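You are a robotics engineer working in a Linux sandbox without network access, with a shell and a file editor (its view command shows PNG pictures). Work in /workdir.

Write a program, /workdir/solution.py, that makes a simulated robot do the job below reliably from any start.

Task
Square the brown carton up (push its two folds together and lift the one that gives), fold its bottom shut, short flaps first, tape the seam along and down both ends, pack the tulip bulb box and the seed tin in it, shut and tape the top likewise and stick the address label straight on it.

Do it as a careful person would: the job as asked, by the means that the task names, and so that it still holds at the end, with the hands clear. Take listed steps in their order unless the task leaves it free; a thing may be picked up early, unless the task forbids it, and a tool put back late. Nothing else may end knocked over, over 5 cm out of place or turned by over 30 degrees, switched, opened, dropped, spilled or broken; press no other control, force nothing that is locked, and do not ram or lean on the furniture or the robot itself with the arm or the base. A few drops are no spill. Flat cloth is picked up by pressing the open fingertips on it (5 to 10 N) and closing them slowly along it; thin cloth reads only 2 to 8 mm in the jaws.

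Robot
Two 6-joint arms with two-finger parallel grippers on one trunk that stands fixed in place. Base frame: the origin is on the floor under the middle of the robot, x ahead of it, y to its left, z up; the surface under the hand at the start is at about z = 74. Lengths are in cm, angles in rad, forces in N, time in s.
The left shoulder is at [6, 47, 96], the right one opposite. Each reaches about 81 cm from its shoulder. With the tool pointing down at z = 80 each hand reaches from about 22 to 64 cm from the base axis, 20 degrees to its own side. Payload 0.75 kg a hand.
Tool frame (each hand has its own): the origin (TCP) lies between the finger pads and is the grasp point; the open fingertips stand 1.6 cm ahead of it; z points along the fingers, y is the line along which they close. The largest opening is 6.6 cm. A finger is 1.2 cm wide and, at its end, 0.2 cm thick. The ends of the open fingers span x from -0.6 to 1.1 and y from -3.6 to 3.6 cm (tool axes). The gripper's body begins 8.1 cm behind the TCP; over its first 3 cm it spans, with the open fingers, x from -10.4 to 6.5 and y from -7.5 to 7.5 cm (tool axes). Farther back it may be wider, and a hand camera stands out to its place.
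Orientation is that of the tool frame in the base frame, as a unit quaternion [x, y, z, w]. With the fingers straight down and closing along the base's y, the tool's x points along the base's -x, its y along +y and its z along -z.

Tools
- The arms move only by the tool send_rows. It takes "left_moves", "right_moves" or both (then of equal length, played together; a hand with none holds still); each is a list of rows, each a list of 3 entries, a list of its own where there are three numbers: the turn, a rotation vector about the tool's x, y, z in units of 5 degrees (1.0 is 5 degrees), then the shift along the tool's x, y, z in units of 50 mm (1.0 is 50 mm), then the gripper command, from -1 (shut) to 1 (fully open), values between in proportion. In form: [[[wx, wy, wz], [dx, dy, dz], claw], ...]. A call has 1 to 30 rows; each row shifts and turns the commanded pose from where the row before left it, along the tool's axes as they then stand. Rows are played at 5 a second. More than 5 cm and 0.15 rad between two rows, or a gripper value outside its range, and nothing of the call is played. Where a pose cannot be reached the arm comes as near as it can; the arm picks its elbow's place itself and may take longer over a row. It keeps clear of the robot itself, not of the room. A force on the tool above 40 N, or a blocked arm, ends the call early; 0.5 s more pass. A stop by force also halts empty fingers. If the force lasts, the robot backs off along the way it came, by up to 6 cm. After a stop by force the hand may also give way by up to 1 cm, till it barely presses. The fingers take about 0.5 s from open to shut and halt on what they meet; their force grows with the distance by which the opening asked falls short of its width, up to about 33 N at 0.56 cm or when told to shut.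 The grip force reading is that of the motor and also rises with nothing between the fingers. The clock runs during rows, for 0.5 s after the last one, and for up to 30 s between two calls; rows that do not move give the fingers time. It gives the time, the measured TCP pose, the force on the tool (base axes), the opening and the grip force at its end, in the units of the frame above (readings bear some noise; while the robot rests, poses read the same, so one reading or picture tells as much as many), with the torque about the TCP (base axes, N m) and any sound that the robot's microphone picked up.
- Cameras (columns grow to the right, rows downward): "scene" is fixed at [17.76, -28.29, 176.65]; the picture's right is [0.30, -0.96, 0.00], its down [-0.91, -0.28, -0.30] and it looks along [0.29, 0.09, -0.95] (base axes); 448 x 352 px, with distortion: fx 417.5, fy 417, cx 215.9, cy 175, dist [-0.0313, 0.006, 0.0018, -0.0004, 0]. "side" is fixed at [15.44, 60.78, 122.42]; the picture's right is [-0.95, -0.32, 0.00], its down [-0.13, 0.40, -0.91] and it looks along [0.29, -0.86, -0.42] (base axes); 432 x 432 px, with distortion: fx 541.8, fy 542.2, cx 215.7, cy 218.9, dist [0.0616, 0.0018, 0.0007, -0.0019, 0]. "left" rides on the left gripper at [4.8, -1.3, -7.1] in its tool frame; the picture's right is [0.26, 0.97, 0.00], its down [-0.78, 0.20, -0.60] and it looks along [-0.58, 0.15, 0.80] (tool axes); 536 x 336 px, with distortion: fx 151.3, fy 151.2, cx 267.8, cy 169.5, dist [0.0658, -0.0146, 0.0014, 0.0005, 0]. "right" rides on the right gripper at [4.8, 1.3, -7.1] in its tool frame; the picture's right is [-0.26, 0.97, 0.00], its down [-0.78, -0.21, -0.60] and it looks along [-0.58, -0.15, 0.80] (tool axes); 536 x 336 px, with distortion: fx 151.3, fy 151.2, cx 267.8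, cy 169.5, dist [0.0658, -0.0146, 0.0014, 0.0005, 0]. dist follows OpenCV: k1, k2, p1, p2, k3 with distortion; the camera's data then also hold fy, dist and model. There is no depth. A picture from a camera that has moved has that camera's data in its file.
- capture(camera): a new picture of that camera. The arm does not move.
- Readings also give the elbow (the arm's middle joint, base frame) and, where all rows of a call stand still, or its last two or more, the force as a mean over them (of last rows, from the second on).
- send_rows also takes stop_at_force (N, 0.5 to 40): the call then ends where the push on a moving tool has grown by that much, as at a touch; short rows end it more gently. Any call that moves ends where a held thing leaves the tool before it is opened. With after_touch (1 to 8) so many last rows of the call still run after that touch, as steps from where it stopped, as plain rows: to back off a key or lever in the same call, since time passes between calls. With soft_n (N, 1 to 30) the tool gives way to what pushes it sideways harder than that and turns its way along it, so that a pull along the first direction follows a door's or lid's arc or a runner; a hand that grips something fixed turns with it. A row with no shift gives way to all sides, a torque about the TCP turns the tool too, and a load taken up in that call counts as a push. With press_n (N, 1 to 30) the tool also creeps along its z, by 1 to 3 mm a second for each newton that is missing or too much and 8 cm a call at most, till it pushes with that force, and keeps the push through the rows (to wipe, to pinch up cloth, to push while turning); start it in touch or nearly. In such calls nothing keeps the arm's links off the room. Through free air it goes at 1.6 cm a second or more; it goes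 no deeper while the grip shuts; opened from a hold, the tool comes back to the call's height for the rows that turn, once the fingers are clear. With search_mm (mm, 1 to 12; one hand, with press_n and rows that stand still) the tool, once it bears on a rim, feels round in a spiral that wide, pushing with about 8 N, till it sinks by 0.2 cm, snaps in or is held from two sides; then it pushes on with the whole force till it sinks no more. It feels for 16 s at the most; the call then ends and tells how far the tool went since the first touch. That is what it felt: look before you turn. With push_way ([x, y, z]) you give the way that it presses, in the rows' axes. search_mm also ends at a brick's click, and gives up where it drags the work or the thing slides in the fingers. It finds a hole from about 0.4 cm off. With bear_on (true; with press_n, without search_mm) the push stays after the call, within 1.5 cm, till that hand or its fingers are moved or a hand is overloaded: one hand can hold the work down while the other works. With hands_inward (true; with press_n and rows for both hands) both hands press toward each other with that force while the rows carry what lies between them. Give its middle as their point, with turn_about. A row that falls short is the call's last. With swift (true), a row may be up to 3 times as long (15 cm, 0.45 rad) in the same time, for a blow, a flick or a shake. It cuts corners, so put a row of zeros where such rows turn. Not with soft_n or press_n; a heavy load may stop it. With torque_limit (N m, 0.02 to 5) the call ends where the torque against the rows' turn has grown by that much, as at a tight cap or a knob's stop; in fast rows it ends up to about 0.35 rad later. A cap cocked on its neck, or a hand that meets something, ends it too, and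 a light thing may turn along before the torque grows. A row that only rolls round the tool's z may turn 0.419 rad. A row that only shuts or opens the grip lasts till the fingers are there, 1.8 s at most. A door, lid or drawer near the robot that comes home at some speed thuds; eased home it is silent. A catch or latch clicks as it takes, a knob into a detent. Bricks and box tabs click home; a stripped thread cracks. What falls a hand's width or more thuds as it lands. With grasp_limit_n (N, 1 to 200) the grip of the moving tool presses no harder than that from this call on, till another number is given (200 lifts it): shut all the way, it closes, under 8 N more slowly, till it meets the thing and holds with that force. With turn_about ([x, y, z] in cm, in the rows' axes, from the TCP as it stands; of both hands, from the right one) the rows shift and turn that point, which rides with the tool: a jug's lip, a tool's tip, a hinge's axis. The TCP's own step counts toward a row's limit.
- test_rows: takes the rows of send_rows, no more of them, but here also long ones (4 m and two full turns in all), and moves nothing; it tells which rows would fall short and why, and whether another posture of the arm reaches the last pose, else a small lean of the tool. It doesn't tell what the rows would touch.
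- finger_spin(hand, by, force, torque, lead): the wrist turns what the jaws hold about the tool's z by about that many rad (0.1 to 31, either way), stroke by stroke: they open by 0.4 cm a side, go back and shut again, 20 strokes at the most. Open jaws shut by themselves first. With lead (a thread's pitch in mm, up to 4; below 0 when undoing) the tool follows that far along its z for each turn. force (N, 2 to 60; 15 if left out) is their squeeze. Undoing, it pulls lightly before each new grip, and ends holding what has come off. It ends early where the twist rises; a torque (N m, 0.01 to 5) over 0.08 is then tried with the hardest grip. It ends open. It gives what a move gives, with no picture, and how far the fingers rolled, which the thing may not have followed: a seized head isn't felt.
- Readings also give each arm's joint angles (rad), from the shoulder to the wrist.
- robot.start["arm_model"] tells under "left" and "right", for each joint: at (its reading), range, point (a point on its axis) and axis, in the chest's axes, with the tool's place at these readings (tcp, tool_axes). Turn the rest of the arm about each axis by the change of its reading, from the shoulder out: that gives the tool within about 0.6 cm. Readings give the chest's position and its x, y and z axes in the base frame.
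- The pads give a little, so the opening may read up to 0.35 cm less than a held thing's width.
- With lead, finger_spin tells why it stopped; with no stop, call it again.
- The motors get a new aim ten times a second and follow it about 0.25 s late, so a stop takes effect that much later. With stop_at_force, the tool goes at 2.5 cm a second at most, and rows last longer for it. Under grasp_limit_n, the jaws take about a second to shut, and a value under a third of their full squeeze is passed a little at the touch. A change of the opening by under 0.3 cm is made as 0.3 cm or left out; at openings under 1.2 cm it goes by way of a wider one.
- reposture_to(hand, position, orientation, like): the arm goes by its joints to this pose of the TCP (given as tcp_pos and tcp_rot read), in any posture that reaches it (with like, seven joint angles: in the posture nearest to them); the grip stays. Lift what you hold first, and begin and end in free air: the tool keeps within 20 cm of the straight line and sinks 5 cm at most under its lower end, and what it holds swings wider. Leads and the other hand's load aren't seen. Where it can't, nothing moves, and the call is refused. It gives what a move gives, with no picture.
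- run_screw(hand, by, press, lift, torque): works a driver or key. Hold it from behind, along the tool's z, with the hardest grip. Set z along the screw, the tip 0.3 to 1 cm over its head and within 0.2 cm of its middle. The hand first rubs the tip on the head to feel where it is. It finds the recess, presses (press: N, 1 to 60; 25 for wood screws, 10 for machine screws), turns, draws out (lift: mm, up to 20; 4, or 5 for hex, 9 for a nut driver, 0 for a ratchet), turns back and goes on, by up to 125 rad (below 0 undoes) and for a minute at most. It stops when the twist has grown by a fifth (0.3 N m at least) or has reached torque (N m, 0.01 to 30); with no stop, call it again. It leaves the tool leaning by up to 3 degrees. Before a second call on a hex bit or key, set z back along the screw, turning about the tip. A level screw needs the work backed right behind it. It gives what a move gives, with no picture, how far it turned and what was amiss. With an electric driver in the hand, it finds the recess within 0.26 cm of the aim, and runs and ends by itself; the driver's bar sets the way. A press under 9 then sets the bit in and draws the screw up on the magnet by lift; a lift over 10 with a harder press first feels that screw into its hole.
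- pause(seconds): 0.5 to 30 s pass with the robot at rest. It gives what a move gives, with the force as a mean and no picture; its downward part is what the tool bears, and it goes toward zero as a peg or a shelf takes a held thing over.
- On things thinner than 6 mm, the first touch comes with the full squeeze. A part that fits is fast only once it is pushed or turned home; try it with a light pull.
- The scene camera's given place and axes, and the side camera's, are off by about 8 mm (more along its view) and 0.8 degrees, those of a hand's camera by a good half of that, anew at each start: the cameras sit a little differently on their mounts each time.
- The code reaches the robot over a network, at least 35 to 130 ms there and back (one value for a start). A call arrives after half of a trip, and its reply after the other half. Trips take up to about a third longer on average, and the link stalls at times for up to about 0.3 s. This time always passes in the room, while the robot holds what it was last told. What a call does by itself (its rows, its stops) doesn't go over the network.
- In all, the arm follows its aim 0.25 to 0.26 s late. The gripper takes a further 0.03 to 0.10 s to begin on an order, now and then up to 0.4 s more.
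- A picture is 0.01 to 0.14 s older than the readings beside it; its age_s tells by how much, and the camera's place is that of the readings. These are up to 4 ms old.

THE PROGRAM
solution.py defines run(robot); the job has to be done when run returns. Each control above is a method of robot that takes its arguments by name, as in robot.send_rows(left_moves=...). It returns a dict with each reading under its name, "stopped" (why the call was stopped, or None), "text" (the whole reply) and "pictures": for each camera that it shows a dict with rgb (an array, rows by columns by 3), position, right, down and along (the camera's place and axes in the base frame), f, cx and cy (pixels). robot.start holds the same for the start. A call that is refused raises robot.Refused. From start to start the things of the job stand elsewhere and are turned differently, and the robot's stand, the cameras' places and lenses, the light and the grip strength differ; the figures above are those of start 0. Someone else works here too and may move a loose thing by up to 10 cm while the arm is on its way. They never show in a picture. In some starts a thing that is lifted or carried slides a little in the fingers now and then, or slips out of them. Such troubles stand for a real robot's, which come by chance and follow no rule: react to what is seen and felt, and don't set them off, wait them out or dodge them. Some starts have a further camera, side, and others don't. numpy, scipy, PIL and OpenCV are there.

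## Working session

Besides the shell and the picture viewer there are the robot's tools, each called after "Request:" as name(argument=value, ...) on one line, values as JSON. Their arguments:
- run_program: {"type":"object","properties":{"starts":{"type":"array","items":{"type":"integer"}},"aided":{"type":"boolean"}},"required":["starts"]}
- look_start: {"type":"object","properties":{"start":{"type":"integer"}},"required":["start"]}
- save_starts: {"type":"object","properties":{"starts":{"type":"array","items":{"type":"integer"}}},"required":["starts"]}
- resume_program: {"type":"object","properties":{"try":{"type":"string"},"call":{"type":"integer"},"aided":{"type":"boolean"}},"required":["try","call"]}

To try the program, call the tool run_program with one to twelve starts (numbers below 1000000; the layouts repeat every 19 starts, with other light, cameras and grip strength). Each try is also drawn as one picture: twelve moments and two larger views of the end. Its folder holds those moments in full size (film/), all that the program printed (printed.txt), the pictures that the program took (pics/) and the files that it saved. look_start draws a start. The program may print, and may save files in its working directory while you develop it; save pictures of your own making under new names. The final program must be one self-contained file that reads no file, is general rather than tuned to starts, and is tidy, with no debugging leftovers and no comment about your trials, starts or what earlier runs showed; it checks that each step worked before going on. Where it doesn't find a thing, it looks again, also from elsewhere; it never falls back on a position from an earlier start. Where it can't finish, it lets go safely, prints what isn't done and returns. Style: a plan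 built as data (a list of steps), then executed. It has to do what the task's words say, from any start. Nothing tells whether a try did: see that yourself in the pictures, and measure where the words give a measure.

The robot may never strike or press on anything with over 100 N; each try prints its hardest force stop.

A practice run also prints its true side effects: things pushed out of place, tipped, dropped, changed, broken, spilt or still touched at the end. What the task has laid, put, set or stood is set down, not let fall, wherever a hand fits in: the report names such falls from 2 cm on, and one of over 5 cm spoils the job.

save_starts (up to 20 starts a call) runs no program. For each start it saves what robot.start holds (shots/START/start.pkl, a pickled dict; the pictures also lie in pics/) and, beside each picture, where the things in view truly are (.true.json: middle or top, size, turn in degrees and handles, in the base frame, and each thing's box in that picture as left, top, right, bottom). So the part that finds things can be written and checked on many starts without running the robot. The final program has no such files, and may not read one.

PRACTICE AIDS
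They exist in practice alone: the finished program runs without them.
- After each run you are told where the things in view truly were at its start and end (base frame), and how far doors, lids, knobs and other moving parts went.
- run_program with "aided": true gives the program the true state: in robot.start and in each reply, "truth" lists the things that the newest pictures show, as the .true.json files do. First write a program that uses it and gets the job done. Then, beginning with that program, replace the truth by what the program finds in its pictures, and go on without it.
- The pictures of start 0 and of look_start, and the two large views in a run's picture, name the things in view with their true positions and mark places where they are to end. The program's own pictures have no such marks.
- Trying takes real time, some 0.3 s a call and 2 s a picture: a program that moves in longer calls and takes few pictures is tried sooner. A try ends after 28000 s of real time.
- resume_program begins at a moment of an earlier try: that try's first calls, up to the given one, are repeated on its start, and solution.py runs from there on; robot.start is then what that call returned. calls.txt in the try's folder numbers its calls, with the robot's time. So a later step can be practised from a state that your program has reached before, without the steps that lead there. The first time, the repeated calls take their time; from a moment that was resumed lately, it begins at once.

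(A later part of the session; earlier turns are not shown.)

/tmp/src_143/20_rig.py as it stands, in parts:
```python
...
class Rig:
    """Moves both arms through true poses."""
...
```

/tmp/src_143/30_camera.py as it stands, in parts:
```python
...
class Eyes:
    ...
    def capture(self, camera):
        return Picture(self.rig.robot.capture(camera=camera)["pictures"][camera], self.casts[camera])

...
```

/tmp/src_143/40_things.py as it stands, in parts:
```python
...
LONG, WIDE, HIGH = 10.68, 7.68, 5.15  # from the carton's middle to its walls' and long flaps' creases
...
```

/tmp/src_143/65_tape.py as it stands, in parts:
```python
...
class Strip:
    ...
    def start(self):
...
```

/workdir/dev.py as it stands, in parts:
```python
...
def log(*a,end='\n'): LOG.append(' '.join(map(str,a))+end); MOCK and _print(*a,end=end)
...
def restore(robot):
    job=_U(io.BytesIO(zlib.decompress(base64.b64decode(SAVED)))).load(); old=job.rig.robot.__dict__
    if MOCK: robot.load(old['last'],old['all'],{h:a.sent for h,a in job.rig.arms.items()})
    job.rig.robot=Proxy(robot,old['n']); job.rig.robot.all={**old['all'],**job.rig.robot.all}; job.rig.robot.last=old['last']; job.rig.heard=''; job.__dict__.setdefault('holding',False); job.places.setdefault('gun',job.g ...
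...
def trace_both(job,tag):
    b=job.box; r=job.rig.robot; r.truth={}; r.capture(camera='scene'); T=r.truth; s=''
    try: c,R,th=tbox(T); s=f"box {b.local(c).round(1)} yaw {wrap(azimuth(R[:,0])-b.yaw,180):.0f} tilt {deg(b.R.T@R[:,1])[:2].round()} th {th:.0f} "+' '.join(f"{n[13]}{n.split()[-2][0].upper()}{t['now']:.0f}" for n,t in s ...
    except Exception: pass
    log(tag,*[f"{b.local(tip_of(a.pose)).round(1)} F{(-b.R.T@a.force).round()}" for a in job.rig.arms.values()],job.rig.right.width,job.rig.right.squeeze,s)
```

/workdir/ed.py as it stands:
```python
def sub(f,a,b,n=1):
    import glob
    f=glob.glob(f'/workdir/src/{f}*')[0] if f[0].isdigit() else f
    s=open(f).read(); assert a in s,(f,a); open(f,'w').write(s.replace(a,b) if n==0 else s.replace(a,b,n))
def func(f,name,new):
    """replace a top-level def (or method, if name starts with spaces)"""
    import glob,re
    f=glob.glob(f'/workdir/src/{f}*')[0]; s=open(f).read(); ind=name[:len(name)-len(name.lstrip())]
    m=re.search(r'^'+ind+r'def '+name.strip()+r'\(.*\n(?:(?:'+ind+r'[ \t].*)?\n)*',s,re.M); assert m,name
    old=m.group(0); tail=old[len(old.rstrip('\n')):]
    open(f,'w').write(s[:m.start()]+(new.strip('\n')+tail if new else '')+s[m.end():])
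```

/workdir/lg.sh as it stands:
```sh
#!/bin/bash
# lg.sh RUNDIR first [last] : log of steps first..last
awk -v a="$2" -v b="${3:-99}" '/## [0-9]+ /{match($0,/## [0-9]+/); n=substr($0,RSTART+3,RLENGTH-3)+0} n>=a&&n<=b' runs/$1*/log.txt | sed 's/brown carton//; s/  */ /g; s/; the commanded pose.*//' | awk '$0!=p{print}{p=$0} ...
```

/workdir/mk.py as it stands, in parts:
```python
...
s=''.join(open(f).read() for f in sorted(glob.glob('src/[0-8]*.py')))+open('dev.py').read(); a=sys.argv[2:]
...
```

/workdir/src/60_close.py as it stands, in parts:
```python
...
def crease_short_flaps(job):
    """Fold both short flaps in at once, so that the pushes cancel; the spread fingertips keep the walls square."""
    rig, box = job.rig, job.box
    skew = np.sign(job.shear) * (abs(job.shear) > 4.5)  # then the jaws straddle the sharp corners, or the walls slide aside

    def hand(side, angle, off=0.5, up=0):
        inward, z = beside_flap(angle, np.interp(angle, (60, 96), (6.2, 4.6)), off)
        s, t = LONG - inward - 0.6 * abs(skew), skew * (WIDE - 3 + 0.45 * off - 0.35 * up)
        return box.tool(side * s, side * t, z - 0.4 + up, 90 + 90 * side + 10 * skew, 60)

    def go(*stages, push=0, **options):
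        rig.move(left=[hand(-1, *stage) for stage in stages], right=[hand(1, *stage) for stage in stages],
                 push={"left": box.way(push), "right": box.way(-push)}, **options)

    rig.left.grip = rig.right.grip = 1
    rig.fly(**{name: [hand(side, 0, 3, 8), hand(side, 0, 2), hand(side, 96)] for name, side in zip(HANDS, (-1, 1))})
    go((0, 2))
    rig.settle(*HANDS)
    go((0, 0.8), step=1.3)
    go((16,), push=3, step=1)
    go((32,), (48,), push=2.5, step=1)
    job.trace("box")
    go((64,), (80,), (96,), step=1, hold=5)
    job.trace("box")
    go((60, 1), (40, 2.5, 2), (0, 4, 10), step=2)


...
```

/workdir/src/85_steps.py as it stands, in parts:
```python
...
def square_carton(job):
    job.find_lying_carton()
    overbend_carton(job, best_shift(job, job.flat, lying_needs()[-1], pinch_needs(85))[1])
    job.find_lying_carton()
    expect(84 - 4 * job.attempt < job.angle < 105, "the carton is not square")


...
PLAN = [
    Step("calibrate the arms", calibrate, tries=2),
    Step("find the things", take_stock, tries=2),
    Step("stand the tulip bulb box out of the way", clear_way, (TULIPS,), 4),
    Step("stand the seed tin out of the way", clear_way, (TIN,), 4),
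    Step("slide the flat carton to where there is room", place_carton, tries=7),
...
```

```bash
cd /workdir && cat dev.py && cat mk.py && cat final.py
```

```text
# ---------------- development harness (not part of the final program)
import warnings; warnings.simplefilter("ignore")
import os,pickle,base64,zlib,time,traceback,io
np.set_printoptions(suppress=True,precision=2,linewidth=200)
_print=print
MOCK=bool(os.environ.get('MOCK')); TRACE=set(); LOG=[]
def log(*a,end='\n'): LOG.append(' '.join(map(str,a))+end); MOCK and _print(*a,end=end)
def flush():
    if not MOCK: open('log.txt','w').write(''.join(LOG))
class Proxy:
    def __init__(s,robot,n=0): s.r=robot; s.n=n; s.start=robot.start; s.Refused=robot.Refused; s.truth={}; s.all={}; s.t=0; s.pics=0; s.note(robot.start)
    def note(s,r):
        if isinstance(r.get('truth'),list) and r['truth']: s.truth={t['name']:t for t in r['truth']}; s.all.update(s.truth)
        if 'left_tcp_pos' in r: s.last=r; s.t=r.get('t',0)
    def __getattr__(s,k):
        if k.startswith('__') or k=='r': raise AttributeError(k)
        def f(**kw):
            s.n+=1
            try: r=getattr(s.r,k)(**kw)
            except s.Refused as e: log('  REFUSED',s.n,k,kw.get('hand'),np.round(s.last[kw['hand']+'_joint angles'],2) if 'hand' in kw else '',np.round(kw.get('like',0),2),e); raise
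            s.note(r); s.pics+=k=='capture'
            ex=[l[:200] for l in r.get('text','').split('\n') if l.strip() and 'stops so far' not in l and not l.startswith(('t:','left_','right_','left joints','right joints','chest ','truth','picture'))] if k!='capture' else []
            if ex and not MOCK: log('  [',s.n,ex,']') if 'heard' not in ex[0] or len(ex)>1 else log(ex[0][7:].upper(),end=' ')
            return r
        return f
    def __getstate__(s): return {'n':s.n,'all':s.all,'last':{k:v for k,v in s.last.items() if k!='pictures'}}
Eyes.__getstate__=lambda s:{**s.__dict__,'latest':{}}
class _P(pickle.Pickler):
    def persistent_id(s,o):
        if isinstance(o,(type,type(log))) and globals().get(o.__name__) is o and o.__module__==__name__: return o.__name__
class _U(pickle.Unpickler):
    def persistent_load(s,n): return globals()[n]
def ck(job,name):
    if not MOCK: f=io.BytesIO(); _P(f).dump(job); open(f'ck_{name}.bin','wb').write(zlib.compress(f.getvalue()))
    log(f'== {name} call {job.rig.robot.n} t {job.rig.robot.t:.0f}'); flush()
def restore(robot):
    job=_U(io.BytesIO(zlib.decompress(base64.b64decode(SAVED)))).load(); old=job.rig.robot.__dict__
    if MOCK: robot.load(old['last'],old['all'],{h:a.sent for h,a in job.rig.arms.items()})
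    job.rig.robot=Proxy(robot,old['n']); job.rig.robot.all={**old['all'],**job.rig.robot.all}; job.rig.robot.last=old['last']; job.rig.heard=''; job.__dict__.setdefault('holding',False); job.places.setdefault('gun',job.gun); [a.__dict__.setdefault('unsure',False) for a in job.rig.arms.values()]; return job
def show(job,*hands,tag=''):
    for h in hands:
        a=job.rig.arms[h]; p,t=a.pose,a.target
        log(f' {tag}{h[0]} tip',tip_of(t).round(1),'err',(tip_of(p)-tip_of(t)).round(2),deg(rotvec(p.R@t.R.T)).round(1),'F',a.force.round(0),'w',a.width)
def tbox(T):
    T={k[13:]:v for k,v in T.items() if k.startswith('brown carton')}
    ax=lambda **S:unit(sum(s*vec(*T[n.replace('_',' ')]['axis']) for n,s in S.items() if n.replace('_',' ') in T))
    a=ax(left_wall=-1,right_wall=-1,back_wall=-1)
    e=ax(front_bottom_flap=-1,back_bottom_flap=1,front_top_flap=1,back_top_flap=-1)
    u=ax(left_bottom_flap=1,right_bottom_flap=-1,left_top_flap=-1,right_top_flap=1)
    c=np.mean([vec(*T[n]['centre'])+d for n,d in (('left wall',10.68*e),('right wall',-10.68*e),('back wall',-7.68*u),('',7.68*u)) if n in T],0)
    e=unit(e-a*(a@e)); return c,np.column_stack([e,a,np.cross(e,a)]),deg(np.arccos(e@u))
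def describe(T):
    s=' '.join(f"{n[13:].replace(' wall','W').replace(' bottom flap','B').replace(' top flap','T')}={t['now']:.0f}" for n,t in sorted(T.items()) if "now" in t and (abs(t["now"])>2.5 or "wall" in n) and n[13:] not in ("back wall","right wall"))
    try: c,R,th=tbox(T); s+=f" c={c.round(1)} yaw={wrap(azimuth(R[:,0])+90,180)-90:.0f} ez={R[2,0]:.2f} a={R[:,1].round(2)}"
    except Exception: pass
    return s
def state(job,*cams,tag=''):
    r=job.rig.robot; T={}
    for c in cams or ('scene',): r.truth={}; r.capture(camera=c); T.update(r.truth)
    r.truth=T; log('   ',tag,describe(T)); return T
def gun_pose(job,cam='right'):
    r=job.rig.robot
    if cam: r.capture(camera=cam)
    g=r.all['red tape gun']; P=job.rig.right.pose; h=vec(*g['handles'][0]); d=vec(*g['centre'])-h
    w=unit(np.cross(d,P.R[:,1])); u=turn(w,-deg(np.arctan2(1.8,9.35)))@unit(d); G=np.column_stack([u,np.cross(w,u),w]); return Pose(P.R.T@(h-P.p),P.R.T@G)
pl=lambda p:f"({p.p[0]:.1f},{p.p[1]:.1f},{p.yaw:.0f})"
def report(job,name,place,extras,match,picture):
    r=job.rig.robot; T=r.truth; s=f"   see {name} {pl(place) if place else ''} {np.round(extras,1) if len(extras) else ''} m={match:.2f} #{r.n}"
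    try:
        if name=='held': h=gun_pose(job,None); s+=f" true {deg(np.arctan2(h.R[0,0],h.R[2,0])):.1f} {(h.R.T@h.p).round(1)} roller err {(held_pose(*extras).p+held_pose(*extras).R@ROLLER-h.p-h.R@ROLLER).round(1)}"
        elif 'carton' in name:
            s+=' | '+describe(T); w=T['brown carton']
            if name[0]=='l': s+=f" front err {(place.at(LONG)-w['centre'])[:2].round(1)} {wrap(place.yaw-w['yaw'],90):.1f}"
            else: l=place.local(vec(*w['centre'])); s+=f" wall {l.round(1)} {wrap(place.yaw-w['yaw'],180):.1f}"
        else:
            t=T[{'label':'address label','tape gun':'red tape gun'}.get(name,name)]; c=t['handles'][0] if name=='tape gun' else t['centre']
            s+=f" err {(place.p-c)[:2].round(1)} {wrap(place.yaw-t['yaw'],90):.0f}"
    except Exception as e: pass
    log(s)
Job.report=report
def trace(job,k,*a):
    arm=job.rig.right; box=job.box; r=job.rig.robot
    if k=='step':
        if a[0]>FIRST: ck(job,str(a[0])); globals()['FIRST']=a[0]
        log('##',a[0],PLAN[a[0]].what)
        if MOCK: r.r.step=a[0]
        return
    if k=='places': log('   places',{n:pl(p) for n,p in job.places.items()},'from',pl(job.flat),'leaflet',[(pl(b.place),b.half.round()) for b in job.leaflet[:1]]); return
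    if k in('misfit','floor','az','pinch'): log('  ',k,*[np.round(x,{'misfit':0,'az':2}.get(k,1)) for x in a]); return
    if MOCK: return
    if k=='hands': show(job,*HANDS); return
    aided=bool(r.all) and k in TRACE
    if k=='roller':
        f=lambda P:box.local(P.p+P.R@arm.lever).round(1); s=''
        if aided: h=gun_pose(job); P=arm.pose; G=box.R.T@P.R@h.R; s=f"true {box.local(P.p+P.R@(h.p+h.R@ROLLER)).round(1)} lean {deg(np.arctan2(G[0,0],-G[2,0])):.0f}"
        log('  ',f(arm.target),f(arm.pose),(box.R.T@arm.force).round(),arm.width,s,'Mz',round(-100*arm.pose.R[:,2]@r.last['right_moment']))
        if 'slide' in TRACE:
            L=job.rig.left; r.truth={}; r.capture(camera='scene'); T=r.truth; s=''
            try: c,R,th=tbox(T); s=f"box {box.local(c).round(1)} yaw {wrap(azimuth(R[:,0])-box.yaw,180):.0f} ez {R[2,0]:.2f} "+' '.join(f"{n[13]}{n.split()[-2][0].upper()}{t['now']:.0f}" for n,t in sorted(T.items()) if 'flap' in n and 'now' in t)
            except Exception: pass
            log('        L',box.local(tip_of(L.pose)).round(1),(box.R.T@L.force).round(),s)
            job.rolls=getattr(job,'rolls',0)+1
            if job.rolls==globals().get('ROLLS'): raise KeyError('enough')
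        return
    if k=='item': show(job,'left')
    if not aided: return
    if k in('box','tube'): show(job,*HANDS); state(job,'scene')
    if k=='label': r.capture(camera='scene'); l=r.all['address label']; log('   label',box.local(vec(*l['centre'])).round(1),round(wrap(l['yaw']+90-box.yaw)),l['tilt'],l['foot_top_z'])
    if k=='item': r.capture(camera='left'); t=r.all[a[0].name]; log('    item',t['centre'],t['yaw'],t['tilt'],box and box.local(vec(*t['centre'])).round(1))
    if k=='gun': r.capture(camera='right'); g=r.all['red tape gun']; log('  gun',g['handles'][0],g['yaw'],g['tilt'],g['foot_top_z']); show(job,'right')
Job.trace=trace

def go(robot,first=0,last=99,job=None):
    global print
    job=job or (restore(robot) if 'SAVED' in globals() else Job(Proxy(robot))); globals()['JOB']=job
    if MOCK: robot.job=job
    def print(*a): log(*a); MOCK or _print(*a)
    try:
        globals()['FIRST']=first
        n=carry_out(job,PLAN[:last],first)
        if n: print('GAVE UP at',PLAN.index(n[0]))
        else: ck(job,str(len(PLAN[:last])))
    except Exception as e:
        if MOCK: raise
        print('CRASH',repr(e)[:200]); log(traceback.format_exc())
    flush(); return job
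DATA=[]
def _note(s,r,hands,o=Rig.note):
    if not MOCK and not r['stopped']:
        for h in hands:
            a=s.arms[h]; q=np.delete(r[h+'_joint angles'],2)*JOINT_SIGN[h]; c=inverse(h,a.sent,q)
            if c is not None: DATA.append(np.r_[FIRST,s.robot.n,h=='right',q,c,a.goal,r[h+'_ft_force'],r[h+'_moment'],a.push,a.lever,a.weight*a.centre])
    return o(s,r,hands)
Rig.note=_note
_flush=flush
def flush():
    _flush()
    if not MOCK: np.save('data.npy',np.array(DATA))
def trace_both(job,tag):
    b=job.box; r=job.rig.robot; r.truth={}; r.capture(camera='scene'); T=r.truth; s=''
    try: c,R,th=tbox(T); s=f"box {b.local(c).round(1)} yaw {wrap(azimuth(R[:,0])-b.yaw,180):.0f} tilt {deg(b.R.T@R[:,1])[:2].round()} th {th:.0f} "+' '.join(f"{n[13]}{n.split()[-2][0].upper()}{t['now']:.0f}" for n,t in sorted(T.items()) if 'flap' in n and 'now' in t and abs(t['now'])>2)
    except Exception: pass
    log(tag,*[f"{b.local(tip_of(a.pose)).round(1)} F{(-b.R.T@a.force).round()}" for a in job.rig.arms.values()],job.rig.right.width,job.rig.right.squeeze,s)
# mk.py EXP [N... | RUN:CK] : build solution.py from src/*.py + dev.py + EXP; dry-run it
import sys,glob,base64,subprocess,os
s=''.join(open(f).read() for f in sorted(glob.glob('src/[0-8]*.py')))+open('dev.py').read(); a=sys.argv[2:]
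if a and ':' in a[0]:
    r,c=a[0].split(':'); d=(glob.glob(f'runs/{r}') or glob.glob(f'runs/{int(r):03d}_*'))[0]
    s+=f"SAVED={base64.b64encode(open(f'{d}/ck_{c}.bin','rb').read())!r}\n"
    print(os.path.basename(d),[l for l in open(d+'/log.txt') if f'== {c} ' in l][-1:]); a=[str(int(d.split('start')[-1])%19)]
open('solution.py','w').write(s+open(sys.argv[1]).read())
if a: subprocess.run(['python3','mock2.py',*a])
# final.py : build the final solution.py (no harness, no trace lines)
import glob,re,ast
s=''.join(open(f).read() for f in sorted(glob.glob('src/[0-8]*.py')))
s=''.join(l for l in s.splitlines(True) if not re.match(r'\s*(job|self|self\.job)\.(trace|report)\(',l))
ast.parse(s); assert 'trace' not in s and 'report' not in s
open('solution.py','w').write(s); print(len(s.splitlines()),'lines',len(s),'chars; longest',max(map(len,s.splitlines())))
```

```bash
cd /workdir && for s in 292 306 192; do echo $s; W=170 ./lg.sh 148_start$s 8 8; done; grep "^== 8" runs/148_*/log.txt runs/14[45]_*/log.txt; ls runs/148_start292/pics | sed -n 1,200p | tr '\n' ' ' | cut -c1-1500
```

```text
292
## 8 fold the bottom's short flaps
 see standing carton (35.9,-11.3,-61) [ 7.5 1.4 -0.1 -1.1 0.8 -0. 0. ] m=0.74 #212 | wall [-1.1 -6.6 -5.2] 0.8
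 l tip [28.8 -8.6 95.9] err [-0.82 -0.07 -0.15] [-0. 1. -0.2] F [-8. 12. 1.] w 6.58
 r tip [ 43. -14.1 95.9] err [ 1.5 -1.38 0.85] [ 0.7 -1.6 -1.6] F [ 8. -3. 7.] w 6.61
 backB=-3 frontB=-13 leftB=14 leftW=110 rightB=37 c=[ 37.2 -12.2 86.6] yaw=-61 ez=0.00 a=[ 0. 0. -1.]
 l tip [28.9 -8.9 91.4] err [-1.6 -0.33 -0.17] [-0. 1.1 -0.2] F [-6. 2. 3.] w 6.54
 r tip [ 42.8 -13.7 91.4] err [ 1.83 -0.44 3.62] [ 3.3 -2. -4.6] F [ 8. -2. 31.] w 6.51
 backT=8 frontB=-31 frontT=-3 leftW=113 rightB=57 c=[ 38.2 -12.2 86.6] yaw=-60 ez=0.00 a=[ 0. 0. -1.]
 see standing carton (37.4,-14.7,-116) [30.8 -0. 0.1 53. 53. 0. 0. ] m=0.38 #228 | frontB=-13 wall [ 7.1 -2.8 -5.2] -62.3
 see standing carton (36.1,-16.1,-71) [-3.2 -0.1 0. 53. 53. 0. -0. ] m=0.60 #234 | frontB=-13 wall [ 2. -5.3 -5.2] -16.8
== 9 call 234 t 385
306
## 8 fold the bottom's short flaps
 see standing carton (34.1,-12.4,-69) [ 8.5 -0. 1.5 2. 1. -0. 0.2] m=0.84 #254 | wall [-1. -8. -5.2] -0.3
 l tip [27.4 -8.7 95.9] err [-0.59 -0.06 0.43] [-0.4 0.5 -0.1] F [-4. 12. 3.] w 6.57
 r tip [ 40.7 -16.1 95.9] err [ 0.48 -0.41 0.36] [ 0.4 -0.9 -0.5] F [ 3. -4. 4.] w 6.61
 frontB=-8 leftB=26 leftW=99 rightB=44 c=[ 33.8 -13.8 86.6] yaw=-60 ez=0.00 a=[ 0. 0. -1.]
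 l tip [27.6 -9. 91.4] err [-0.09 -0.74 1.88] [-1.7 -1.5 -1.5] F [ 1. -7. 12.] w 6.53
 r tip [ 40.6 -15.8 91.4] err [0.13 0.88 1.55] [ 1.8 -0. -1.7] F [ 3. 4. 18.] w 6.53
 backB=-3 frontB=-14 leftB=61 leftW=94 rightB=78 c=[ 33.8 -13.9 86.6] yaw=-58 ez=0.00 a=[ 0. 0. -1.]
 see standing carton (34.2,-14.7,-59) [ 5.8 -0. 0.1 53. 53. 0.1 0.1] m=0.89 #270 | frontB=-8 rightB=40 wall [-0.5 -8.1 -5.2] -0.1
== 9 call 270 t 443
192
## 8 fold the bottom's short flaps
 see standing carton (33.4,-12.3,-69) [10.1 -0. -2. 2.1 -1.3 -0. 0.1] m=0.89 #213 | wall [-1.1 -7.3 -5.2] -0.9
 l tip [26.7 -8.6 95.9] err [-0.21 -0.1 0.37] [-0.4 0.2 0.1] F [-5. 10. 2.] w 6.59
 r tip [ 40. -15.9 95.9] err [ 0.43 -0.5 0.29] [ 0.4 0.1 -0.6] F [ 0. -4. 5.] w 6.59
 frontB=-6 leftB=36 leftW=94 rightB=41 c=[ 33.3 -12.5 86.6] yaw=-67 ez=0.00 a=[ 0. 0. -1.]
 l tip [26.8 -9. 91.4] err [ 0.09 -0.4 1.1 ] [-1. -1.3 -1. ] F [ 1. -4. 7.] w 6.55
 r tip [ 39.9 -15.6 91.4] err [-0.07 0.75 0.92] [ 1.1 0.3 -0.7] F [ 4. 4. 12.] w 6.55
 frontB=-8 leftB=77 leftW=93 rightB=84 c=[ 33.2 -12.6 86.6] yaw=-66 ez=0.00 a=[ 0. 0. -1.]
 see standing carton (33.2,-12.2,-70) [ 2.4 0. -2.8 53. 53. -0. 0.1] m=0.86 #229 | wall [-0.4 -7.5 -5.2] -0.6
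== 9 call 229 t 376
runs/148_start192/log.txt:== 8 call 213 t 352
runs/148_start292/log.txt:== 8 call 212 t 351
runs/148_start304/log.txt:== 8 call 209 t 340
runs/148_start306/log.txt:== 8 call 254 t 418
runs/148_start307/log.txt:== 8 call 231 t 381
runs/148_start317/log.txt:== 8 call 213 t 354
runs/144_start292/log.txt:== 8 call 253 t 409
runs/144_start302/log.txt:== 8 call 263 t 429
runs/144_start304/log.txt:== 8 call 261 t 414
runs/144_start305/log.txt:== 8 call 260 t 412
runs/144_start313/log.txt:== 8 call 249 t 402
runs/144_start317/log.txt:== 8 call 288 t 458
runs/145_start292/log.txt:== 8 call 220 t 358
runs/145_start304/log.txt:== 8 call 213 t 340
runs/145_start306/log.txt:== 8 call 218 t 356
runs/145_start313/log.txt:== 8 call 198 t 325
000_left.json 000_left.png 000_right.json 000_right.png 000_scene.json 000_scene.png 000_side.json 000_side.png 006_scene.json 006_scene.png 009_left.json 009_left.png 013_left.json 013_left.png 016_left.json 016_left.png 020_left.json 020_left.png 023_left.json 023_left.png 027_left.json 027_left.png 030_left.json 030_left.png 034_left.json 034_left.png 037_scene.json 037_scene.png 040_right.json 040_right.png 044_right.json 044_right.png 048_right.json 048_right.png 051_right.json 051_right.png 055_right.json 055_right.png 058_right.json 058_right.png 062_right.json 062_right.png 065_right.json 065_right.png 068_scene.json 068_scene.png 071_right.json 071_right.png 074_scene.json 074_scene.png 080_left.json 080_left.png 100_scene.json 100_scene.png 106_left.json 106_left.png 122_scene.json 122_scene.png 139_scene.json 139_scene.png 173_left.json 173_left.png 176_scene.json 176_scene.png 180_left.json 180_left.png 183_scene.json 183_scene.png 217_left.json 217_left.png 221_scene.json 221_scene.png 225_left.json 225_left.png 228_scene.json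 228_scene.png 243_scene.json 243_scene.png 253_scene.json 253_scene.png 255_scene.json 255_scene.png 259_scene.json 259_scene.png 263_left.json 263_left.png 266_scene.json 266_scene.png 270_left.json 270_left.png 275_right.json 275_right.png 280_scene.json 280_scene.png 284_left.json 284_left.png 289_right.json 289_right.png 294_scene.json 294_scene.png 298_left.json 298_left.png 303_right.json 303_right.png 308_scene.json 308_scene.png 312
```

```bash
cd /workdir && cat > e5.py <<'EOF'
TRACE={'box'}
def run(robot):
    job=restore(robot); job.rig.moves+=5
    PLAN[8]=PLAN[8]._replace(tries=1)
    G=globals(); cr=crease_short_flaps; mv=Rig.move
    def cr2(job):
        def move(s,*a,**k):
            r=mv(s,*a,**k)
            if 'left' in k and 'right' in k and 'push' in k:
                trace_both(job,'  >'); s.robot.capture(camera='left')
            return r
        Rig.move=move
        try: cr(job)
        finally: Rig.move=mv
    G['crease_short_flaps']=cr2
    go(robot,8,9,job)
EOF
python3 mk.py e5.py 148_start292:8 | tail -3
```

```text
7 calls 10 rows 142 0s {}
148_start292 ['== 8 call 212 t 351\n']
```

Request:
resume_program(try="148_start292", call=212, aided=true)

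```text
start 292: the program ran to its end; ended at 386 s after 35 calls; force stops 0; side effects: none; picture: runs/149_start292/film.png
truly, at the start (base frame, cm): brown carton middle [35.8, -10.6, 74.2], turned -88.0 degrees; tulip bulb box middle [29.3, 10.2, 77.5], turned 1.0 degrees; brown carton inside top [31.4, -10.8, 81.8], turned -88.0 degrees; seed tin middle [27.2, 18.5, 77.7], turned -98.0 degrees; address label middle [48.2, 11.4, 81.5], turned -112.0 degrees; label feeder middle [50.6, 10.4, 77.7], turned -112.0 degrees; brown carton left wall middle [35.7, -7.6, 74.8], turned to 2.0 degrees (shut 90.0, open 0.0); brown carton left top flap middle [44.2, -7.2, 74.8], turned to 0.0 degrees (shut 90.0, open 0.0); brown carton left bottom flap middle [27.2, -7.9, 74.8], turned to 0.0 degrees (shut 90.0, open 0.0); brown carton front bottom flap middle [26.9, -10.9, 74.2], turned to 0.0 degrees (shut 90.0, open 0.0); brown carton front top flap middle [44.7, -10.2, 74.2], turned to 0.0 degrees (shut 90.0, open 0.0); brown carton back bottom flap middle [27.5, -25.9, 75.1], turned to 0.0 degrees (shut 90.0, open 0.0); brown carton back wall middle [36.4, -25.6, 75.1], turned to 178.0 degrees (shut 90.0, open 0.0); brown carton right bottom flap middle [28.0, -28.9, 74.4], turned to -0.0 degrees (shut 90.0, open 0.0); brown carton right wall middle [36.5, -28.6, 74.4], turned to 2.0 degrees (shut 90.0, open 0.0); brown carton back top flap middle [45.3, -25.2, 75.1], turned to 0.0 degrees (shut 90.0, open 0.0)
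truly, at the end (base frame, cm): brown carton middle [30.1, -14.3, 86.6], turned -63.0 degrees; tulip bulb box middle [39.6, 32.2, 77.5], turned 1.0 degrees; brown carton inside top [37.0, -10.8, 91.1], turned -63.0 degrees; seed tin middle [25.8, 32.2, 77.7], turned -99.0 degrees; address label middle [48.2, 11.4, 81.5], turned -112.0 degrees; red tape gun middle [35.7, -49.0, 76.9], turned 19.0 degrees
truly, parts that move: brown carton left wall turns from 90 (shut) to 0 (open) degrees: 2 at the start, 2 to 135 on the way, 89.7 at the end; brown carton left top flap turns from 90 (shut) to 0 (open) degrees: 0 at the start, 0 to 0 on the way, 0 at the end; brown carton left bottom flap turns from 90 (shut) to 0 (open) degrees: 0 at the start, 0 to 85.4 on the way, 44.1 at the end; brown carton front bottom flap turns from 90 (shut) to 0 (open) degrees: 0 at the start, -7.9 to 0 on the way, -6.6 at the end; brown carton front top flap turns from 90 (shut) to 0 (open) degrees: 0 at the start, 0 to 1.9 on the way, 1.4 at the end; brown carton back bottom flap turns from 90 (shut) to 0 (open) degrees: 0 at the start, -11.1 to 2 on the way, -1 at the end; brown carton back wall turns from 90 (shut) to 0 (open) degrees: 178 at the start, 45 to 178 on the way, 90.3 at the end; brown carton right bottom flap turns from 90 (shut) to 0 (open) degrees: -0 at the start, -0 to 88.6 on the way, 45.9 at the end
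```

```bash
cd /workdir && W=190 ./lg.sh 149_start292 8 8; ls runs/149_start292/pics | tr '\n' ' ' | sed 's/[0-9]*_[a-z]*.json//g'
```

```text
## 8 fold the bottom's short flaps
 see standing carton (36.6,-11.3,-62) [ 8.7 -0.5 -2.9 0.9 0.5 0. 0. ] m=0.48 #213 | wall [-0.9 -7.2 -5.2] 0.3
 see standing carton (37.3,-11.6,-64) [ 5.1 -0.2 0.7 -0.3 1.2 -0. -0. ] m=0.74 #219 | wall [-1.3 -7.7 -5.2] -1.7
 > [-12.2 -5.7 5.6] F[-1. 1. -1.] [12.3 5.6 5.5] F[ 1. 0. -1.] 6.58 0.0 box [-0.6 -0. -5.2] yaw 2 tilt [0. 0.] th 84 fB-8
 > [-10.8 -5.2 5.9] F[ 7. -1. 1.] [10.9 5.1 5.7] F[-1. -8. -1.] 6.58 0.1 box [-0.5 0.1 -5.2] yaw 2 tilt [0. 0.] th 84 fB-7
 > [-8.8 -5.1 5.7] F[10. -1. 1.] [9. 4.9 5.7] F[-3. -7. -2.] 6.58 0.2 box [-0.4 -0.1 -5.2] yaw 1 tilt [0. 0.] th 94 fB-6 lB13 rB12
 > [-5.8 -5.1 4.4] F[12. -1. -1.] [6.9 5.2 4.6] F[-5. -5. -5.] 6.61 0.8 box [-0.3 -0. -5.2] yaw 2 tilt [0. 0.] th 95 fB-6 lB40 rB36
 l tip [30.3 -8.6 95.9] err [-0.17 -0.04 0.3 ] [-0.2 0.4 0.2] F [-4. 11. 1.] w 6.61
 r tip [ 44.3 -14.6 95.9] err [ 0.73 -0.82 0.48] [ 0.5 -0.6 -1.3] F [ 7. -2. 5.] w 6.61
 frontB=-6 leftB=40 leftW=95 rightB=36 c=[ 37.2 -11.4 86.6] yaw=-62 ez=0.00 a=[ 0. 0. -1.]
 > [-5.1 -5.1 0.5] F[-6. 2. -6.] [4.5 5.1 0.4] F[ 2. -2. -9.] 6.54 0.1 box [-0.4 -0.2 -5.2] yaw 2 tilt [0. 0.] th 93 fB-8 lB85 rB89
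 l tip [30.5 -8.9 91.4] err [-0.06 -0.41 0.93] [-0.8 -1. -1.2] F [ 1. -7. 6.] w 6.58
 r tip [ 44.1 -14.3 91.4] err [-0.28 0.9 0.76] [ 1.3 0.1 -0.2] F [1. 3. 9.] w 6.54
 frontB=-8 leftB=85 leftW=92 rightB=89 c=[ 36.9 -11.4 86.6] yaw=-61 ez=0.00 a=[ 0. 0. -1.]
 > [-14. -3. 15.9] F[-6. 1. -1.] [14.2 3.1 15.7] F[ 0. -1. 2.] 6.58 0.1 box [-0.8 0.1 -5.2] yaw 0 tilt [0. 0.] th 90 fB-7 lB44 rB46
 see standing carton (36.5,-11.5,-62) [ 1.7 1.2 -0.1 53. 53. 0. 0. ] m=0.75 #247 | wall [-0.6 -7. -5.2] 1.0
== 9 call 247 t 386
 249_scene.png  250_scene.png  254_left.png  260_scene.png  261_left.png  266_scene.png  267_left.png  269_scene.png  270_left.png  272_scene.png  273_left.png  274_scene.png  276_scene.png  277_left.png  278_scene.png  280_scene.png  281_left.png  284_scene.png 
```

```bash
cd /workdir && python3 t92.py 118 122 136 137 141 144 145 | cut -c1-70
```

```text
118:79 max[135] ly86.6 sh[1.3, 2.4] W[88, 88] | ds-0.1 dt-0.3 y2
118:81 max[135] ly88.8 sh[1.6, 3.1] W[88, 88] | ds-0.4 dt-0.5 y2 | ds0
118:83 max[135] ly87.7 sh[6.6, 5.2] W[83, 88] | ds-0.5 dt-0.6 y3
118:84 max[135] ly90.2 sh[1.6, 2.4] W[88, 88] | ds-0.5 dt-0.9 y2 | ds-
118:87 max[135] ly88.2 sh[2.1, 1.8] W[88, 88] | ds-0.1 dt-0.4 y1
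118:89 max[135] ly82.1 sh[1.9, 1.6] W[89, 89] | ds0.3 dt-0.4 y1
118:90 max[135] ly90.6 sh[1.7, 2.6] W[87, 88] | ds-0.1 dt-0.2 y1 | ds0
118:92 max[135] ly88.1 sh[0.7, 0.9] W[88, 88] | ds-0.1 dt-0.2 y1 | ds0
118:93 max[135] ly90.4 sh[1.7, 3.1] W[88, 88] | ds-1.3 dt1.5 y1 | ds0.
118:94 max[135] ly89.6 sh[0.6, 1.3] W[88, 88] | ds-0.2 dt-0.1 y1 | ds-
118:96 max[135] ly86.3 sh[2.1, 2.5] W[88, 88] | ds-0.2 dt-0.3 y2 | ds-
122:100 max[135] ly89.6 sh[1.2, 1.7] W[89, 89] | ds-0.1 dt-0.3 y1 | ds
122:103 max[135] ly88.1 sh[1.2, 1.5] W[88, 88] | ds-0.1 dt-0.3 y2 | ds
122:106 max[135] ly91.2 sh[1.9, 2.4] W[88, 88] | ds-0.7 dt-0.7 y3 | ds
122:107 max[135] ly87.8 sh[3.8, 4.1] W[87, 87] | ds-1.3 dt1.3 y-2 | ds
122:108 max[135] ly89. sh[-0.5, 1.6] W[89, 89] | ds-0.4 dt-0.5 y2 | ds
122:109 max[135] ly88.6 sh[1.9, 2.4] W[88, 88] | ds-1.4 dt-0.5 y2 | ds
122:111 max[135] ly89. sh[1.2, 1.5] W[88, 88] | ds-0.1 dt-0.3 y1 | ds-
122:112 max[135] ly88.4 sh[2.3, 3.] W[88, 88] | ds-0.3 dt-0.2 y0 | ds0
122:113 max[135] ly88.9 sh[1.4, 2.9] W[88, 88] | ds-0.1 dt-0.2 y0 | ds
122:114 max[135] ly86.2 sh[1.6, 2.5] W[88, 88] | ds-0.2 dt-0.3 y1 | ds
122:116 max[135] ly88.1 sh[1.5, 2.2] W[88, 88] | ds0.0 dt-0.4 y1
122:98 max[135] ly88.9 sh[1., 2.3] W[88, 88] | ds-0.1 dt-0.5 y1 | ds-0
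136:171 max[] ly88.2 sh[0.8, 1.8] W[88, 88] | ds-0.1 dt-0.2 y1 | ds-0.
136:173 max[] ly87.3 sh[2.9, 3.3] W[87, 87] | ds-0.1 dt-0.2 y1
136:175 max[] ly88.7 sh[0.3, 0.9] W[88, 88] | ds-0.1 dt-0.1 y1 | ds0.1
136:177 max[] ly88.6 sh[1.7, 2.8] W[88, 88] | ds0.0 dt-0.4 y1 | ds-0.0
136:179 max[] ly88.3 sh[2.3, 1.8] W[89, 89] | ds-0.1 dt-0.0 y1 | ds0.1
136:181 max[] ly88.6 sh[2.1, 3.7] W[88, 88] | ds-0.0 dt-0.2 y1
136:182 max[] ly87.8 sh[2.2, 2.3] W[88, 88] | ds-0.1 dt-0.2 y1 | ds0.1
136:184 max[] ly87.2 sh[-0.8, 0.8] W[90, 90] | ds0.3 dt-0.2 y0 | ds0.0
136:186 max[] ly92. sh[3.2, 2.] W[88, 88] | ds-0.0 dt-0.2 y0 | ds0.0 d
136:188 max[] ly89. sh[2.3, 3.5] W[88, 88] | ds-0.0 dt-0.2 y1 | ds0.0 
137:172 max[135] ly88.9 sh[2.4, 1.5] W[88, 88] | ds-0.6 dt-0.1 y-1 | d
137:174 max[135] ly88.7 sh[1.4, 2.9] W[88, 88] | ds-0.2 dt-0.1 y1 | ds
137:176 max[135] ly88.3 sh[2., 2.7] W[88, 88] | ds-0.1 dt-0.2 y1 | ds0
137:178 max[135] ly88.2 sh[2.8, 3.2] W[87, 87] | ds-0.1 dt-0.2 y1 | ds
137:180 max[135] ly89.1 sh[1.6, 3.1] W[88, 88] | ds-0.0 dt-0.2 y1 | ds
137:183 max[135] ly88.7 sh[1.8, 3.7] W[88, 88] | ds-0.0 dt-0.2 y2 | ds
137:185 max[135] ly90. sh[1.8, 2.2] W[88, 88] | ds-0.0 dt-0.2 y2 | ds-
137:187 max[135] ly89.1 sh[1., 0.9] W[88, 88] | ds-0.1 dt-0.3 y2 | ds-
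137:189 max[135] ly91.5 sh[1.3, 2.2] W[88, 88] | ds-0.0 dt0.1 y1 | ds-
137:192 max[134] ly86.3 sh[4.2, 3.9] W[85, 87] | ds-0.1 dt-0.4 y2 | ds
137:198 max[135] ly87.8 sh[1.2, 1.9] W[88, 88] | ds-0.1 dt-0.2 y1 | ds
137:222 max[135] ly92.3 sh[-0., -0.] W[90, 90] | ds0.2 dt-0.0 y2 | ds0
141:241 max[135] ly89.4 sh[1.9, 2.5] W[88, 88] | ds-0.0 dt-0.1 y1 | ds
141:249 max[134] ly86. sh[2., 3.3] W[87, 87] | ds0.0 dt0.0 y0 | ds-0.0
141:258 max[135] ly85.2 sh[1.8, 2.2] W[88, 88] | ds-0.0 dt-0.1 y2 | ds
141:260 max[135] ly91.2 sh[0.2, 0.5] W[90, 90] | ds0.1 dt-0.4 y3 | ds-
141:264 max[135] ly88.6 sh[2., 3.1] W[87, 88] | ds-0.2 dt0.1 y1 | ds0.
141:279 max[135] ly91. sh[2.1, 3.4] W[88, 88] | ds0.2 dt-0.3 y3 | ds0.
144:292 max[135] ly90.1 sh[6.9, 6.7, 4.9] W[84, 84, 88] | ds0.6 dt1.4 
144:302 max[135] ly91.2 sh[1.8, 2.2] W[88, 88] | ds-0.7 dt-4.9 y14 | d
144:304 max[135] ly89.5 sh[-0.2, 0.6] W[89, 89] | ds-0.6 dt-4.7 y16 | 
144:305 max[135] ly86.2 sh[2.4, 2.6] W[89, 89] | ds-0.4 dt-4.5 y14 | d
144:313 max[135] ly88. sh[1.5, 2.] W[89, 89] | ds-0.1 dt-0.2 y1
144:317 max[135] ly88.7 sh[1.3, 2.2] W[88, 88] | ds-0.6 dt-1.8 y7 | ds
145:292 max[127] ly76.1 sh[14.7, 8.7, 2.9, 5.] W[82, 88, 86, 88] | ds-
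```

```bash
cd /workdir && cat > p_.py <<'EOF'
from ed import *
sub('60','''    """Fold both short flaps in at once, so that the pushes cancel; the spread fingertips keep the walls square."""
    rig, box = job.rig, job.box
    skew = np.sign(job.shear) * (abs(job.shear) > 4.5)  # then the jaws straddle the sharp corners, or the walls slide aside
''','''    """Fold both short flaps in at once, so that the pushes cancel; the spread fingertips keep the walls square.
    Where the carton is well out of square, the jaws straddle its sharp corners, so that the pushes square it."""
    rig, box = job.rig, job.box
    skew = np.sign(job.shear) * (abs(job.shear) > 7)
''')
sub('60','skew * (WIDE - 3 + 0.45 * off - 0.35 * up)','skew * (WIDE - 2.5 + 0.3 * off - 0.35 * up)')
EOF
python3 p_.py; cat > e4.py <<'EOF'
TRACE={'box'}
def run(robot):
    G=globals(); af=astride_fold; cr=crease_short_flaps
    x=round([t for t in robot.start['truth'] if t['name']=='tulip bulb box'][0]['centre'][0])
    lim=(124,126,128)[x%3]; log('lim',x,lim)
    def sq(job):
        G['astride_fold']=lambda f,a,*k:af(f,min(a,lim),*k)
        job.attempt=0
        try: square_carton(job)
        except Trouble as t:
            if 'not square' not in str(t): raise
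        finally: G['astride_fold']=af
    PLAN[6]=PLAN[6]._replace(action=sq)
    go(robot,0,11)
EOF
python3 mk.py e4.py 7 | tail -3
```

```text
7 calls 165 rows 1285 12s {}
```

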